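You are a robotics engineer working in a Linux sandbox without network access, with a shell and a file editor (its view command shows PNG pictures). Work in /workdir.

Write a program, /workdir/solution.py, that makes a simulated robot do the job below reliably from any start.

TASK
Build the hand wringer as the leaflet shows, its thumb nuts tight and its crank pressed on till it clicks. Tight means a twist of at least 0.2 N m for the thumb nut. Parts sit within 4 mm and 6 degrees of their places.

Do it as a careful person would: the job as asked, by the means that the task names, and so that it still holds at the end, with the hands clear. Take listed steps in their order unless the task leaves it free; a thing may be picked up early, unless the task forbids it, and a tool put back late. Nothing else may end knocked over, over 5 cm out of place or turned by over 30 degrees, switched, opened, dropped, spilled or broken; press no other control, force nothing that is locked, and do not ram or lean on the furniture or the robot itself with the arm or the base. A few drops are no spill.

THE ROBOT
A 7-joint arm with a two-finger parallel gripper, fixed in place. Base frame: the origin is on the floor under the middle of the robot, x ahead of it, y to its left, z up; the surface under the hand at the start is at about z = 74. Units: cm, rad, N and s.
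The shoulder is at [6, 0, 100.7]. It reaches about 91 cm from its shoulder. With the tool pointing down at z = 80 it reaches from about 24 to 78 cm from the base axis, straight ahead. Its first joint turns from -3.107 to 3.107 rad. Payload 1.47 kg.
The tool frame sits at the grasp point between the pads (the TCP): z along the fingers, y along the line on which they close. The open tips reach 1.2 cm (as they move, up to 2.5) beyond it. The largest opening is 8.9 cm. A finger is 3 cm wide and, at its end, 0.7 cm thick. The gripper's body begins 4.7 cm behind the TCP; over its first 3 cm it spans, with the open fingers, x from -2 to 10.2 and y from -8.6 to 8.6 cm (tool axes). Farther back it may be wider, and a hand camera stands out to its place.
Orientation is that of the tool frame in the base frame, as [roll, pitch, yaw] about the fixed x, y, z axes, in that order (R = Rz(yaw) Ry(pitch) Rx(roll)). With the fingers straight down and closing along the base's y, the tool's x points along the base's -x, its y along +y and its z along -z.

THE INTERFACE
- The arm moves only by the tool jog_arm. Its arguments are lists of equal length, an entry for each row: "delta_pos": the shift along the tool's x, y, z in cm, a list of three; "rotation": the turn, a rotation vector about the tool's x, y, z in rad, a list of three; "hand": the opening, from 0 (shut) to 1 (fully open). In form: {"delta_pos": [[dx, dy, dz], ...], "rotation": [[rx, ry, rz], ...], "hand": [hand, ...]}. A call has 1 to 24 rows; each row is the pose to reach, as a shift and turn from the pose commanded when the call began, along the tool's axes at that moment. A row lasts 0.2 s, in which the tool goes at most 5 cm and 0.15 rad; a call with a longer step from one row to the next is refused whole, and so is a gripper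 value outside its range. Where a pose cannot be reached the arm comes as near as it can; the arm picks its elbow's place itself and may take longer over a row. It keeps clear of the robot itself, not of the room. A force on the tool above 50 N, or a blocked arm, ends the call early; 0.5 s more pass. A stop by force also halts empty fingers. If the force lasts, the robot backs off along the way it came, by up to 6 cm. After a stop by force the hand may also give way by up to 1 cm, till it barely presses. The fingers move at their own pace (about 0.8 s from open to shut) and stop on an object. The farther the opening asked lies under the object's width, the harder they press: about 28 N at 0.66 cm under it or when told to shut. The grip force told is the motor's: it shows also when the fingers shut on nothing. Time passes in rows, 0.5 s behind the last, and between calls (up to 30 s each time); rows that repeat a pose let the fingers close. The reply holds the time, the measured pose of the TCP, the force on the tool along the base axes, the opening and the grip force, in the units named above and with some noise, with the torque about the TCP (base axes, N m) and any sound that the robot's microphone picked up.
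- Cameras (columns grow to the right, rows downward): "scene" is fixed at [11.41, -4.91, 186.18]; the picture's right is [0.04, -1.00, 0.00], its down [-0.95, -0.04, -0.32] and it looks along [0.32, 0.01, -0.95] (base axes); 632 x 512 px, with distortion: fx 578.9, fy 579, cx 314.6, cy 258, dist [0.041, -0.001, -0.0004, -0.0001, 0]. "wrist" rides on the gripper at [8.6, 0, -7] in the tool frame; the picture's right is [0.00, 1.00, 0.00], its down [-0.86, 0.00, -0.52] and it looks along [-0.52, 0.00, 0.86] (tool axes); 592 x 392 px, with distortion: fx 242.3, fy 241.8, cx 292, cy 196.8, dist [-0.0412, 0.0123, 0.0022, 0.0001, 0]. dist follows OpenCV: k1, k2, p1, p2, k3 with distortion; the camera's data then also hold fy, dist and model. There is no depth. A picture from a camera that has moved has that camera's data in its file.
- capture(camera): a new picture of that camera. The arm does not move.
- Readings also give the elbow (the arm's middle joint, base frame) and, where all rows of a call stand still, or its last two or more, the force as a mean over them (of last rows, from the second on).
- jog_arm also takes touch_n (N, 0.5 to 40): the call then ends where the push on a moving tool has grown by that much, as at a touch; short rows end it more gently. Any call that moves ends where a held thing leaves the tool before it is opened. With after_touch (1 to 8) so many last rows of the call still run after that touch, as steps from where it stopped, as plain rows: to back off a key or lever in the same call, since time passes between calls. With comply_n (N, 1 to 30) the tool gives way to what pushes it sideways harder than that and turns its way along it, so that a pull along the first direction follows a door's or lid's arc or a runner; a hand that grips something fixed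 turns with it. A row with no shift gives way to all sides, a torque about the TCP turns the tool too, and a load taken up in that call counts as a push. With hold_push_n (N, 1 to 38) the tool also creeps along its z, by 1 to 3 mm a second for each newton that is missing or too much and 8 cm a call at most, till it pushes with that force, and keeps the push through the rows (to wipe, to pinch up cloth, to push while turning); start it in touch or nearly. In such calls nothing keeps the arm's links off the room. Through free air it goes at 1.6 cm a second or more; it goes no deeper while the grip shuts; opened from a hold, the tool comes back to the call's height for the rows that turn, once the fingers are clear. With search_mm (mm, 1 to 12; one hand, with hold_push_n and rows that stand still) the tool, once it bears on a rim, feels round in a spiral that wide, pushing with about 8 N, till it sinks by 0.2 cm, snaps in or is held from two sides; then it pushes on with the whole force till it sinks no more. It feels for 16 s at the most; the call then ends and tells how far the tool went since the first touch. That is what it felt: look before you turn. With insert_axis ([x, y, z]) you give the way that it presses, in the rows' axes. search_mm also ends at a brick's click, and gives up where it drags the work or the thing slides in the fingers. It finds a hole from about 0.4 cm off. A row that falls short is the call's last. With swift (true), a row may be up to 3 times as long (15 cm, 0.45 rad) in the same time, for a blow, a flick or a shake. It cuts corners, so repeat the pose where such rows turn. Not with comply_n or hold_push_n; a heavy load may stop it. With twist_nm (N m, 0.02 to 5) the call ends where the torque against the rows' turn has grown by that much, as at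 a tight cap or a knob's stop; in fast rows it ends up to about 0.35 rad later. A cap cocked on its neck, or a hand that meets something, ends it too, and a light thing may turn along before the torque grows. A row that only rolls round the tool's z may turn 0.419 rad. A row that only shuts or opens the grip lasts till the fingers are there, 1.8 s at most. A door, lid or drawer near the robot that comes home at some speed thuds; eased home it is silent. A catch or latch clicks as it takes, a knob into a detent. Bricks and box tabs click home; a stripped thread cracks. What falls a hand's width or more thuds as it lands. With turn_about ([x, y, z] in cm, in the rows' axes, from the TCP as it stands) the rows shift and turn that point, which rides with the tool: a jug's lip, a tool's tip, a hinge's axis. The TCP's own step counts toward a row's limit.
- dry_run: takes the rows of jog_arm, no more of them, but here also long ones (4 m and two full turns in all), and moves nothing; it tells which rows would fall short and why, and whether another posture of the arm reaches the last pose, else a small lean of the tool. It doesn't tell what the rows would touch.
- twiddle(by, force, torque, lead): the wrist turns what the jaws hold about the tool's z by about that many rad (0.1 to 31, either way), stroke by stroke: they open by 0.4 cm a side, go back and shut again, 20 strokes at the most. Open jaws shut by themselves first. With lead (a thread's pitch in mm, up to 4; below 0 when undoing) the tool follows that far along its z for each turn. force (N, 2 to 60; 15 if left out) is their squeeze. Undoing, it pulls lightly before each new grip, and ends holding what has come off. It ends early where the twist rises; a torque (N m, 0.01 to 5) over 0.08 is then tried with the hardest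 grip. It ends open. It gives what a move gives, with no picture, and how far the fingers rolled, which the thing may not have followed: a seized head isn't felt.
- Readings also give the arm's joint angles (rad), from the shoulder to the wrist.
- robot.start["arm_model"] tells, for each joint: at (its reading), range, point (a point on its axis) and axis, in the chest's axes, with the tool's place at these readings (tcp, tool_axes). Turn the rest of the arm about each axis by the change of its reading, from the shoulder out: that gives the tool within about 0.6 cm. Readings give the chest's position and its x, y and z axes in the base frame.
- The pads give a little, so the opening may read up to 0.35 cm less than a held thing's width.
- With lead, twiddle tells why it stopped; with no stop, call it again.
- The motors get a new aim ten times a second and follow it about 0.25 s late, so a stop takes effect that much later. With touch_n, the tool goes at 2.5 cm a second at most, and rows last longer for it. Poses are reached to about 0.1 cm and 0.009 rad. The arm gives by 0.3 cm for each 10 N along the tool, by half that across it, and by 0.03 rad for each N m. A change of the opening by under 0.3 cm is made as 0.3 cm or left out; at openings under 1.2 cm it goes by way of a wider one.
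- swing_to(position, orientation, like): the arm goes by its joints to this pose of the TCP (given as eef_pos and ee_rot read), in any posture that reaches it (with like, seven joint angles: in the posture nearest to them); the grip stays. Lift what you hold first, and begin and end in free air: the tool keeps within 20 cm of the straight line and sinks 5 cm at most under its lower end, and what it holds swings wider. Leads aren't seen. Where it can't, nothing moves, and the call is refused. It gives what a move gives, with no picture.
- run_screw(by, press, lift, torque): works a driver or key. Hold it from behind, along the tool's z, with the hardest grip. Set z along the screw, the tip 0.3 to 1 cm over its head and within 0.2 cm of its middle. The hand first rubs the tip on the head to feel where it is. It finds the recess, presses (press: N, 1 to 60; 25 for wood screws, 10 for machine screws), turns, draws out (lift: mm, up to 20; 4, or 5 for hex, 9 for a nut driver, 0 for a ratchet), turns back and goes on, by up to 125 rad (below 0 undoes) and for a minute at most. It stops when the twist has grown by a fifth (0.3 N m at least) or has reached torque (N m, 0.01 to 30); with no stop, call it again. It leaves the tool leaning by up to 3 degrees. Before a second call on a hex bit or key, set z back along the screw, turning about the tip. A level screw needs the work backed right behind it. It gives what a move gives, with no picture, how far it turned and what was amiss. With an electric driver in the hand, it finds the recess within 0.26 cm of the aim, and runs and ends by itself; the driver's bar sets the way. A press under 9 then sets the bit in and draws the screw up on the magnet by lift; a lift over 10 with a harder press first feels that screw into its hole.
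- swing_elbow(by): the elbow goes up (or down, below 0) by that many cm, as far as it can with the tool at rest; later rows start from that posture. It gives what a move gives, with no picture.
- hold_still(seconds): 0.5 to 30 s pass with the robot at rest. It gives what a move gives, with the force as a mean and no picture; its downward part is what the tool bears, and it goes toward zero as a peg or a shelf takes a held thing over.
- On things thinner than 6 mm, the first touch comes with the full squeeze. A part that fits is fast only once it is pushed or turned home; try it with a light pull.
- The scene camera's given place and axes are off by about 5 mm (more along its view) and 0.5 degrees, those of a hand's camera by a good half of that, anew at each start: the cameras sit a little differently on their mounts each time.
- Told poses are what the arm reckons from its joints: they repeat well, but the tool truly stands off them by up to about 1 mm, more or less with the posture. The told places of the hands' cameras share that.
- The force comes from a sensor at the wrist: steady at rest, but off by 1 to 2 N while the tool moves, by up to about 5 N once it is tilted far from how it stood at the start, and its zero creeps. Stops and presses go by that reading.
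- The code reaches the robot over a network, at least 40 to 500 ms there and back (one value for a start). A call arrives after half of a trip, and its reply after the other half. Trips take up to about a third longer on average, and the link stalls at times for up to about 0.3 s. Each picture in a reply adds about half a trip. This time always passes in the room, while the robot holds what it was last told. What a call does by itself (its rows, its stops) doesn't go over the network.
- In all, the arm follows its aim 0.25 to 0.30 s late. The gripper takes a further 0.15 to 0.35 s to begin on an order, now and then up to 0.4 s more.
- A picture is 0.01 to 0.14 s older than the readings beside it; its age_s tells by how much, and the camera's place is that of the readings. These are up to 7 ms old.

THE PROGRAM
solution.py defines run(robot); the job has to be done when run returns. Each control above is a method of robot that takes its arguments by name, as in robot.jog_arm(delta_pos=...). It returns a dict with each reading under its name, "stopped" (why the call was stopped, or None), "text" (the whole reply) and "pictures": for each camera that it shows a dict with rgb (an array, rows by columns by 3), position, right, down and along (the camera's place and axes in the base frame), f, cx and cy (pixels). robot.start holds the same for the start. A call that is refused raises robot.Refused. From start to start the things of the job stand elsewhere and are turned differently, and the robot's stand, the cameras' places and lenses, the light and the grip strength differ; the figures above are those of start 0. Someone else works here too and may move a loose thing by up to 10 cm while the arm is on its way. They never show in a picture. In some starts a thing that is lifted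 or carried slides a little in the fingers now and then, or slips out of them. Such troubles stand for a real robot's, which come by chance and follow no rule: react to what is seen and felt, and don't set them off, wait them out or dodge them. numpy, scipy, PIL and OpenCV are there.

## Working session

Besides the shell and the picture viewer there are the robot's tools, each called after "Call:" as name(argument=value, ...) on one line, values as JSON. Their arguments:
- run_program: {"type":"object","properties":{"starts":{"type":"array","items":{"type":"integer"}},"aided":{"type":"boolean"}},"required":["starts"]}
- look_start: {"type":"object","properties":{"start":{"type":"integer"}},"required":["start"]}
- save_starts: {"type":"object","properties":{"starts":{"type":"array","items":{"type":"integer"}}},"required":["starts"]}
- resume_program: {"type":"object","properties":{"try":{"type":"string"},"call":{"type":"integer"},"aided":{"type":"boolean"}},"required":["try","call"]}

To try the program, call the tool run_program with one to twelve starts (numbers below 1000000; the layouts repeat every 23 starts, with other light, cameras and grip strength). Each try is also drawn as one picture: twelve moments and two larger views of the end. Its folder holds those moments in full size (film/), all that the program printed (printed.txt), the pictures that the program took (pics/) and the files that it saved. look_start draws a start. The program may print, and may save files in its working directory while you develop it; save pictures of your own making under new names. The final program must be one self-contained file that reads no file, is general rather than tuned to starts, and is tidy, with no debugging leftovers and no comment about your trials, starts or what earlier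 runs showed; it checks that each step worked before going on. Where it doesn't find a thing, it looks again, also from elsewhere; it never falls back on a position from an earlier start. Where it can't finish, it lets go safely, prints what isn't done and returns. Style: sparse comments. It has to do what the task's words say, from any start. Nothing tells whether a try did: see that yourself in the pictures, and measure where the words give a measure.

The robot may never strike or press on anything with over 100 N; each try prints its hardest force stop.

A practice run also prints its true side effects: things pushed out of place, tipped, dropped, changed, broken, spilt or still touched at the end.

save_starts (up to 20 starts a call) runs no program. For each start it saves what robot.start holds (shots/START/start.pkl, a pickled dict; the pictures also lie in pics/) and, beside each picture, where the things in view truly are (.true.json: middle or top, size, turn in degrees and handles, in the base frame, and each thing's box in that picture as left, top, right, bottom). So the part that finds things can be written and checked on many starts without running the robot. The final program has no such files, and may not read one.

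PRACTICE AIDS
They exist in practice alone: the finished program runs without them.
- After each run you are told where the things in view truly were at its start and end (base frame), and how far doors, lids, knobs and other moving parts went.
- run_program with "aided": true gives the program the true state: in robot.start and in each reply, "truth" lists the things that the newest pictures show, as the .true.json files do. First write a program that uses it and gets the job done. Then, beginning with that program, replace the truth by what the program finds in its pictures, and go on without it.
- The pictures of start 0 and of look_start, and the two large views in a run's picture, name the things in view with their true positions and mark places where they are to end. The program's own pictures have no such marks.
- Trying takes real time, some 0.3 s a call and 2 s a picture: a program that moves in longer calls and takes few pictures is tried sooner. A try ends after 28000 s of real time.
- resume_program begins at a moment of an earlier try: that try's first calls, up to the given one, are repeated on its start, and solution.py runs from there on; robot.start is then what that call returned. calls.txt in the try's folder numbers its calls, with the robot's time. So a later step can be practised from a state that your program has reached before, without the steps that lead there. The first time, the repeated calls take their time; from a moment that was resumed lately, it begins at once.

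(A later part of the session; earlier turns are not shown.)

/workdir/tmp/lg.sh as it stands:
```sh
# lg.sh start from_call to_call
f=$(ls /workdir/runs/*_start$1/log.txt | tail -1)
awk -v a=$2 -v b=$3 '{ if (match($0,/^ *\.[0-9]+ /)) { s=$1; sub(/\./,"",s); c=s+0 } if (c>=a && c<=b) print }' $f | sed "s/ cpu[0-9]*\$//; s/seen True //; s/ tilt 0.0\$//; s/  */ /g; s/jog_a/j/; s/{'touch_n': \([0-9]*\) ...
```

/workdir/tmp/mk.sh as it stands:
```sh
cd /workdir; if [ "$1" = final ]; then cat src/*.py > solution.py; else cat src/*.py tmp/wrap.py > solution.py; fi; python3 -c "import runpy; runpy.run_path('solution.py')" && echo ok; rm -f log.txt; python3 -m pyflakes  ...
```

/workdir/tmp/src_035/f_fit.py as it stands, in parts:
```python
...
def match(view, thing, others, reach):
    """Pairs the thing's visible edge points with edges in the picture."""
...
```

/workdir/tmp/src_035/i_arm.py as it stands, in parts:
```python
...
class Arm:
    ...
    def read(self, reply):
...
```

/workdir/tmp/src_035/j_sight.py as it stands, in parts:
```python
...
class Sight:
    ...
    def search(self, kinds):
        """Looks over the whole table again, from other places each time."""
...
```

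```bash
cd /workdir && bash tmp/lg.sh 346 210 262 200 | head -90
```

```text
 .211 j 3 [0. 0. 0.] t391 [28.84 40.19 95.41] F [-0.1 -0.34 -0.23] [0.04 0.0 0.01] w 8.88 
 look at pressure block [61.6 17.52 76.69] yaw 47.1 tilt 0.1 s0.62 
 .212 swing t393 [61.08 17.12 94.56] F [-0.2 -0.5 -0.1] [0.07 -0.03 0.02] w 8.88 
 .213 j 3 [-0.66 0.25 5.88] t395 [61.36 16.7 88.74] F [-0.2 -0.3 -0.3] [0.04 -0.02 0.02] w 8.88 
 .214 j 1 [ 0.08 -0.24 0.1 ] t396 [61.25 16.86 88.7] F [-0.2 -1.0 -0.3] [0.12 -0.02 0.02] w 8.88 
 snap #58
 .216 swing t399 [60.98 17.83 88.7] F [0.2 -0.3 -0.2] [0.04 0.02 0.02] w 8.88 
 snap #59
 look pressure block [61.62 17.54 76.68] yaw 47.0 tilt 0.1 s0.67 
 plan 0.5+0.4 w2.1/3.5/3.5 l12/12 p[0. 0. 2.3] drop 0.4
 > pick
 .218 j 3 [0. 0. 0.] t405 [60.95 17.81 88.67] F [-0.04 -0.41 -0.36] [0.06 0.0 0.02] w 3.48 
 .219 j 4 [0.85 0.16 4.06] t406 [61.98 17.25 84.69] F [-0.1 -0.3 -0.2] [0.05 0.0 0.01] w 3.48 
 snap #60
 confirm True s0.68 d[ 0. -0. 0.01] a[ 0.08 -0.38 -0. ] 
 .221 j 5 [0.9 0.02 4.3 ] T5 t409 [61.99 17.17 80.29] F [0.0 -0.4 -0.1] [0.07 -0.01 0.01] w 3.48 
 .222 j 4 [0.12 0. 0.59] T5 t410 [61.99 17.2 79.66] F [0.0 -0.3 -0.1] [0.04 0.0 0.01] w 3.48 
 .223 j 3 [0. 0. 0.] t412 [61.99 17.2 79.67] F [-0.07 -0.34 -0.08] [0.05 0.01 0.01] w 0.0 
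 .224 j 3 [0. 0. 0.] t414 [61.99 17.2 79.67] F [-0.07 -0.34 -0.07] [0.06 -0.01 0.01] w 3.48 
 .225 j 4 [-1.01 -0.03 -4.9 ] t416 [62.0 17.22 84.68] F [-0.3 -0.3 -0.5] [0.04 -0.02 0.01] w 3.48 
 !! pick Trouble the pressure block was not gripped
 .226 j 3 [0. 0. 0.] t417 [62.03 17.24 84.71] F [-0.2 -0.31 -0.18] [0.06 -0.02 0.0] w 8.88 
 look at pressure block [76.75 17.57 75.8 ] yaw 8.1 tilt 0.1 s0.44 
 .227 swing t420 [76.36 16.99 87.82] F [0.1 -0.3 -0.3] [0.04 0.0 0.02] w 8.88 
 snap #61
 .229 swing t423 [76.09 17.89 87.81] F [0.0 -0.4 -0.1] [0.05 -0.01 0.02] w 8.88 
 snap #62
 look pressure block [76.52 17.57 76.21] yaw 12.5 tilt 6.4 s0.69 
 plan 2.4+0.6 w8.2/8.9/8.9 l-11/-12 p[0. 0. 0.9] drop 0.0
 > pick
 .231 j 6 [-0.19 0.32 5.69] t436 [76.32 17.4 82.12] F [-0.2 -0.1 -0.4] [0.02 -0.04 0.02] w 8.88 
 snap #63
 confirm True s0.67 d[0. 0.01 0.01] a[0.23 0.14 0.01] 
 .233 j 5 [-0.75 0.47 4.57] T5 t439 [76.28 17.49 77.43] F [-0.2 -0.3 -0.4] [0.04 -0.03 0.03] w 8.88 
 .234 j 4 [-0.1 0.06 0.59] T5 t440 [76.28 17.5 76.83] F [-0.3 -0.4 -0.3] [0.06 -0.05 0.03] w 8.88 
 .235 j 3 [0. 0. 0.] t442 [76.32 17.5 76.87] F [-0.22 -0.18 -0.25] [0.04 -0.06 0.03] w 8.24 
 snap #64
 memorise d[ 0.01 -0. 0.03] a[-0.04 -0.06 0.05] 
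 .237 j 4 [ 0.84 -0.56 -5.17] t444 [76.26 17.48 82.06] F [0.0 -0.2 -1.4] [0.03 -0.01 0.03] w 8.24 
 > mount
 .238 j 7 [ 2.4 -1.59 -14.72] t446 [76.18 17.43 97.07] F [-0.1 0.0 -1.5] [0.0 -0.03 0.02] w 8.24 
 .239 swing t449 [35.99 28.82 97.05] F [-0.1 -0.1 -1.2] [0.02 -0.03 0.02] w 8.24 
 .240 j 1 [-0.29 0. 1.34] t450 [35.99 28.85 95.78] F [-0.1 -0.2 -1.2] [0.03 -0.02 0.01] w 8.24 
 .241 j 1 [-0.29 0. 1.34] T12 t451 [36.02 28.84 94.35] F [-0.1 -0.4 -1.1] [0.06 -0.02 0.01] w 8.24 
 snap #65
 check_load True s0.85 d[-0. -0. 0.] a[ 0.09 -0.13 0.05] 
 track_bed True s0.82 d[0. 0.01 0.05] a[-0. -0. -0.]
 > to [35.99 28.86 87.53]
 .243 j 3 [-0.11 0.01 0.54] T9 t452 [35.97 28.85 93.78] F [-0.3 -0.4 -1.0] [0.06 -0.05 0.01] w 8.24 
 .244 j 11 [-0.23 -0. 1.07] T9 t455 [36.01 28.89 92.73] F [-0.3 -0.4 -1.1] [0.05 -0.05 0.01] w 8.24 
 .245 j 6 [-0.98 -0.01 4.03] T9 t458 [36.04 28.81 88.62] F [-1.4 2.0 -0.3] [0.07 0.01 -0.06] w 8.24 
 .246 j 12 [-0.28 -0. 1.27] T9 t461 [36.07 28.83 87.64] F [-2.1 0.1 5.2] [0.1 0.11 0.0] w 8.24 
 lower True left [ 0.08 -0.03 0.11]
 .247 j 3 [0. 0. 0.] t463 [36.06 28.82 87.64] F [-0.31 -0.36 -0.17] [0.08 -0.06 0.01] w 8.88 
 .248 j 4 [ 1.47 -0.02 -6.69] t464 [36.02 28.75 94.18] F [-0.3 -0.3 -0.3] [0.06 -0.04 0.01] w 8.88 
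 snap #66
 track_bed True s0.78 d[0. 0.04 0. ] a[ 0. -0. -0.01]
 check_seat True s0.68 d[ 0.09 -0.04 0.12] a[0.65 0.35 0.11] 
step done
STEP pressure block [11.5 0. 11.2] call 249
 look at pressure block [61.62 17.54 76.69] yaw 47.0 tilt 0.5 s0.67 
 .250 j 2 [ 0.68 -0.01 -3.08] t466 [36.01 28.75 97.27] F [-0.2 -0.4 -0.4] [0.07 -0.02 0.01] w 8.88 
 .251 swing t468 [61.3 16.83 97.69] F [-0.3 -0.4 -0.2] [0.07 -0.04 0.02] w 8.88 
 .252 j 4 [-0.84 0. 8.96] t469 [61.21 16.92 88.66] F [-0.3 -0.5 -0.2] [0.07 -0.05 0.02] w 8.88 
 snap #67
 .254 swing t472 [60.97 17.84 88.67] F [-0.5 -0.4 -0.1] [0.06 -0.07 0.03] w 8.88 
 snap #68
 look None
 look at pressure block [53.33 14.92 76.69] yaw 45.7 tilt 0.1 s0.74 
 .256 swing t477 [52.97 14.29 88.66] F [-0.2 -0.5 -0.1] [0.09 -0.03 0.02] w 8.88 
 snap #69
 .258 swing t480 [52.66 15.23 88.63] F [0.1 -0.4 -0.3] [0.06 0.0 0.03] w 8.88 
 snap #70
 look pressure block [53.29 14.95 76.68] yaw 45.8 tilt 0.0 s0.65 
 plan 0.5+0.4 w2.1/3.5/3.5 l12/12 p[0. 0. 2.3] drop 0.4
 > pick
 .260 j 3 [0. 0. 0.] t484 [52.67 15.21 88.64] F [-0.13 -0.46 -0.26] [0.05 -0.03 0.03] w 3.56 
 .261 j 5 [0.79 0.18 4.06] t486 [53.69 14.67 84.73] F [-0.2 -0.3 -0.3] [0.06 -0.02 0.01] w 3.56 
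 snap #71
 confirm True s0.67 d[-0.01 -0.01 -0. ] a[-0.12 -0.22 -0.16] 
```

```bash
cd /workdir && cat > tmp/st5.py <<'EOF'
import re,glob,numpy as np
rows=[]
for f in sorted(glob.glob('runs/03[235]_*/log.txt')):
    L=open(f).read().splitlines(); step=None
    for i,l in enumerate(L):
        if l.startswith('STEP'): step=l.split()[1]
        m=re.match(r'\s*> to \[(.*?)\]',l)
        if m and step in('spring','pedestal','wooden','pressure','bridge','thumb'):
            T=np.array(m.group(1).split(),float)
            m2=re.search(r't\d+ \[(.*?)\]',L[i+1])
            if not m2: continue
            P=np.array(m2.group(1).replace(',',' ').split(),float)
            wig='wiggle' in L[i+3]
            rows.append((step,np.linalg.norm((P-T)[:2]),wig,f.split('/')[1],np.hypot(T[0]-6,T[1])))
for s in sorted({r[0] for r in rows}):
    e=np.array([r[1] for r in rows if r[0]==s]); w=np.array([r[2] for r in rows if r[0]==s])
    print(s,len(e),'err med %.2f p90 %.2f max %.2f'%(np.median(e),np.percentile(e,90),e.max()),'wiggles',w.sum(),np.round(e[w],2))
print([ (r[0],round(r[1],2),r[2],r[3][-3:],round(r[4])) for r in rows if r[1]>0.17])
EOF
python3 tmp/st5.py | cut -c1-1500
```

```text
bridge 37 err med 0.04 p90 0.08 max 0.10 wiggles 0 []
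pedestal 72 err med 0.04 p90 0.07 max 0.09 wiggles 0 []
pressure 72 err med 0.04 p90 0.07 max 0.12 wiggles 2 [0.06 0.04]
spring 152 err med 0.04 p90 0.06 max 0.23 wiggles 8 [0.05 0.02 0.08 0.04 0.05 0.06 0.03 0.23]
thumb 144 err med 0.04 p90 0.07 max 0.13 wiggles 0 []
wooden 72 err med 0.04 p90 0.07 max 0.11 wiggles 0 []
[('spring', np.float64(0.23), True, '349', 59)]
```

```bash
cd /workdir && sed -n '310,322p' runs/035_start349/calls.txt | cut -c1-400; cat tmp/wrap.py | head -60; cat src/b_kin.py
```

```text
310 595.8 s jog_arm
311 595.9 s capture
312 597.4 s jog_arm
313 599.5 s jog_arm
314 601.8 s swing_to
315 603.4 s jog_arm
316 604.6 s jog_arm
317 604.6 s capture
318 606.0 s jog_arm
319 609.0 s jog_arm
320 614.4 s jog_arm
321 619.5 s jog_arm
322 621.5 s jog_arm


import pickle, time, sys, traceback
np.set_printoptions(precision=2, suppress=True, linewidth=200)
_LOG = open('log.txt', 'w'); _S = dict(depth=0, job=None, pics=0, truth=[], calls=0); _SNAPS = []
_NAMES = {'wringer bed': BED, 'drip pan': PAN, 'pedestal block': PEDESTAL, 'wooden block': WOOD, 'pressure block': PRESSURE, 'drive roller': DRIVE, 'idle roller': IDLE, 'wringer bridge': BRIDGE, 'pressure spring': SPRING, 'thumb nut': NUT}
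def L(*a): print(' ' * _S['depth'] + ' '.join(str(x) for x in a), file=_LOG, flush=True)
def _short(s): return (s or '').replace('the force on the tool changed by as much as was asked', 'TOUCH').replace('stopped in row', 'row')[:170]
def _tilt(T): return math.degrees(math.acos(np.clip(T[2, 2], -1, 1)))
def _terr(t):
    c = [(np.linalg.norm(np.array(s['centre']) - t.middle), s) for s in _S['truth'] if _NAMES.get(s['name']) is t.kind or (t.kind is CRANK and 'crank' in s['name'])]
    if not c: return ''
    d, s = min(c, key=lambda x: x[0])
    return 'terr %s tilt %.1f' % (t.middle - np.array(s['centre']), s['tilt'])
def _d(t): return '%s %s yaw %.1f tilt %.1f s%.2f %s' % (t.kind.name, t.middle, math.degrees(heading(t.T[:3, 0])), _tilt(t.T), t.score, _terr(t))
class _Rec:
    def __init__(s, r): s.r = r; s.start = r.start; s.Refused = r.Refused
    def __getattr__(s, n):
        def f(**k):
            _S['calls'] += 1
            r = getattr(s.r, n)(**k)
            if n == 'capture':
                _S['truth'] = r.get('truth', []); _S['pics'] += 1; _S['pic'] = {a: b for a, b in r['pictures'][k['camera']].items() if a != 'rgb'}
            else:
                o = {a: b for a, b in k.items() if a not in ('delta_pos', 'rotation', 'hand', 'position', 'orientation', 'like')}
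                L('.%d' % _S['calls'], n[:5], len(k.get('hand', '')) or '', np.array(k['delta_pos'][-1]) if 'delta_pos' in k else '', o or '', 't%.0f' % r['time'], r['eef_pos'], 'F', r.get('mean force', r['ft_force']), r['moment'], 'w', r['grip_width'], r.get('heard', ''), _short(r['stopped']), *[(a, r[a]) for a in ('fingers rolled', 'strokes') if a in r])
            return r
        return f
def _hook(cls, name, pre=None, post=None):
    f = getattr(cls, name)
    def g(self, *a, **k):
        t0 = time.process_time(); m = pre(self, *a, **k) if pre else None; _S['depth'] += 1
        try: r = f(self, *a, **k)
        except (Trouble, Failure) as e:
            _S['depth'] -= 1
            if not getattr(e, 'told', 0): L('!!', name, type(e).__name__, e); e.told = 1
            raise
        _S['depth'] -= 1
        if post: L(name, post(self, r, m, *a, **k), 'cpu%.0f' % (time.process_time() - t0))
        return r
    setattr(cls, name, g)
def _state(job):
    w, a, s = job.world, job.arm, job.sight
    return dict(things=[(t.kind.name, t.T, t.score, t.seat, t is a.load) for t in w.things], dropped=w.dropped, mount=s.mount.copy(), tone=s.tone, shift=s.shift, width=a.width, grasp=a.grasp, reply={k: v for k, v in a.reply.items() if k != 'pictures'}, todo=len(job.todo), holds=[(w.things.index(t), tuple(h)) for t, h in job.holds.items() if t in w.things], call=_S['calls'])
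def _snap(self, r, m):
    _SNAPS.append(dict(_state(_S['job']), n=_S['pics'], pic=_S['pic'], truth=_S['truth'], by=sys._getframe(2).f_code.co_name)); return '#%d' % _S['pics']
_hook(Sight, 'snap', None, _snap)
_hook(Sight, 'survey', None, lambda s, r, m: 'mount %s %s\n' % (s.mount[:3, 3], np.degrees(rotvec(s.mount[:3, :3]))) + '\n'.join('   ' + _d(t) for t in s.world.things))
_hook(Sight, 'look', lambda s, t: L('look at', _d(t)), lambda s, r, m, t: r and _d(r))
for _n in ('search', 'look_around', 'find_bed'): _hook(Sight, _n, lambda s, *a, _n=_n: L('>', _n, a[:1] and getattr(a[0], 'name', '')), lambda s, r, m, *a: [(t.kind.name[:4], t.middle.round(1).tolist(), round(t.score, 2)) for t in s.world.loose() if a and (t.kind is a[0] or (isinstance(a[0], list) and t.kind in a[0]))])
_judge = judge
def judge(thing, views, others):
    r = _judge(thing, views, others); _S['judged'] = (thing, r); return r
def _last(T):
    g, ok = _S['judged']; return 'seen %s s%.2f d%s a%s' % (ok, g.score, apply(g.T, g.kind.middle) - apply(T, g.kind.middle), np.degrees(rotvec(g.T[:3, :3] @ T[:3, :3].T)))
_hook(Sight, 'confirm', lambda s, t: t.T, lambda s, r, m, t: '%s %s %s' % (r, _last(m), _terr(t)))
_hook(Sight, 'check_seat', lambda s, t: t.T, lambda s, r, m, t: '%s %s %s' % (bool(r and fits(r.T, t.T)), _last(t.T), _terr(t)))
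_hook(Sight, 'track_bed', lambda s, v: s.world.of(BED)[0].T, lambda s, r, m, v: '%s %s' % (r, _last(m)))
_hook(Sight, 'check_load', lambda s, v: s.arm.grasp, lambda s, r, m, v: '%s s%.2f d%s a%s %s' % (r, s.arm.load.score, apply(inv(s.arm.grasp), s.arm.load.kind.middle) - apply(inv(m), s.arm.load.kind.middle), np.degrees(rotvec(s.arm.grasp[:3, :3].T @ m[:3, :3])), _terr(s.arm.load)))
_hook(Sight, 'memorise', lambda s: s.arm.grasp, lambda s, r, m: 'd%s a%s %s' % (apply(inv(s.arm.grasp), s.arm.load.kind.middle) - apply(inv(m), s.arm.load.kind.middle), np.degrees(rotvec(s.arm.grasp[:3, :3].T @ m[:3, :3])), _terr(s.arm.load)))


class Kinematics:
    """The arm's geometry, from its model in robot.start."""

    def __init__(self, start):
        m = start["arm_model"]
        chest = pose(start["chest position"], np.array(start["chest axes"]).T)
        self.at = np.array(m["at"])
        self.lo, self.hi = np.array(m["range"]).T
        self.point = apply(chest, m["point"])
        self.axis = unit(np.array(m["axis"]) @ chest[:3, :3].T)
        u, _, vt = np.linalg.svd(np.array(m["tool_axes"]).T)
        self.tool = chest @ pose(m["tcp"], u @ vt)
        self.shoulder = self.point[1]

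    def forward(self, q):
        R, t = np.eye(3), np.zeros(3)
        points, axes = np.zeros((7, 3)), np.zeros((7, 3))
        for i in range(7):
            points[i], axes[i] = R @ self.point[i] + t, R @ self.axis[i]
            R = R @ turn(self.axis[i] * (q[i] - self.at[i]))
            t = points[i] - R @ self.point[i]
        return pose(t, R) @ self.tool, points, axes

    def links(self, q):
        """The forearm and wrist as balls [x, y, z, radius]."""
        T, points, _ = self.forward(q)
        wrist = points[5] + (points[6] - points[5]) @ (np.eye(3) - np.outer(T[:3, 2], T[:3, 2]))
        X = np.vstack([np.linspace(points[3], points[5], 6), wrist])
        return np.c_[X, np.full(len(X), 6.5)]

    def descend(self, T, q, rest, margin, anyway=False):
        lo, hi = self.lo + margin, self.hi - margin
        lo[3], hi[3] = 0.4 + 0.77 * margin, 3.16 - 0.5 * margin
        pull = np.array([0.0, 0.0, 1.0, 0.0, 0.3, 0.0, 0.0])
        q = np.clip(q, lo, hi)
        for i in range(60):
            F, points, axes = self.forward(q)
            e = np.r_[(T[:3, 3] - F[:3, 3]) / 30, cv2.Rodrigues(T[:3, :3] @ F[:3, :3].T)[0].ravel()]
            if i > 12 and e @ e < 1e-7:
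                return q
            J = np.vstack([np.cross(axes, F[:3, 3] - points).T / 30, axes.T])
            want = 0.5 * pull * (rest - q) * (i < 12)
            free = np.ones(7)
            for _ in range(3):
                A = J * free
                dq = want * free + A.T @ np.linalg.solve(A @ A.T + 1e-3 * np.eye(6), e - A @ want)
                stuck = ((q <= lo) & (dq < 0)) | ((q >= hi) & (dq > 0))
                if not stuck.any():
                    break
                free[stuck] = 0
            q = np.clip(q + dq * min(1.0, 0.4 / (np.abs(dq).max() + 1e-9)), lo, hi)
        return q if anyway else None

    def solve(self, T, near=None, margin=0.3):
        """Elbow-up joint angles for a tool pose, well inside the limits; None if there are none."""
        out = heading(T[:3, 3] - self.shoulder)
        roll = wrap(out - heading(T[:3, 0]))
        seeds = [(0.0, roll)]
        if abs(roll) > 2.2:
            seeds += [(s * 0.7, s * 2.5) for s in (-1, 1)] + [(-s * 0.7, s * 2.5) for s in (-1, 1)]
        best, best_cost = None, np.inf
        for swivel, q7 in seeds:
            rest = np.array([out, 0.3, swivel, 1.6, 0.0, 1.2, q7])
            q = self.descend(T, rest.copy(), rest, margin)
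            if q is not None and q[1] > -0.95 and abs(q[2]) < 1.6 and abs(q[4]) < 1.9:
                cost = abs(q[2]) + abs(q[4]) + (0 if near is None else 0.3 * np.abs(q - near).max())
                if cost < best_cost:
                    best, best_cost = q, cost
        return best

    def stretch(self, T, near=None):
        """As solve, but close to the limits, and a hair short of T, where that is the only way."""
        q = self.solve(T, near)
        return self.solve(moved(T, 0.3 * unit(self.shoulder - T[:3, 3])), near, 0.08) if q is None else q
```

```bash
cd /workdir && bash tmp/mk.sh final && cp solution.py tmp/final_036.py && wc solution.py && md5sum solution.py && grep -n "#" solution.py | cut -c1-170; grep -n "open(\|pickle\|truth\|print(\|import " solution.py; awk 'length>120' solution.py | wc -l
```

```text
ok
  2308  13919 108317 solution.py
594358c6a0867e35d87094d25596b384  solution.py
285:# The closing direction (None: any across the part's axis), the width, where the fingertips may go
286:# (spots on the part, with shifts across the fingers and along them), and the extra cost of a makeshift grip.
1587:        # These far views are less exact than the close ones before, and count only if the bed has clearly moved.
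1594:# A pose for a part, the heights from which it may be let go, and the hand's way in and out as shifts from there.
1773:                # The longer the search goes on, the more another plan has to gain.
1868:# The nuts' pitch in mm, their twist in N m, and the angle from a rod's tip down to the bridge.
1871:# The leaflet's steps: each part with its seat in the bed's axes.
2147:        # Blocks that come down on a roller's shaft keep outward, off its shoulder.
2164:        # A part that is well onto its rods may be left to fall the last bit.
7:import collections
8:import contextlib
9:import copy
10:import functools
11:import itertools
12:import math
14:import cv2
15:import numpy as np
16:from scipy import ndimage
17:from scipy.spatial.transform import Rotation
2256:                print("A thumb nut was not found tight when it was tried again.")
2307:        print(f"Not done ({why}): " + ", ".join(kind.name for kind, _ in job.todo))
0
```

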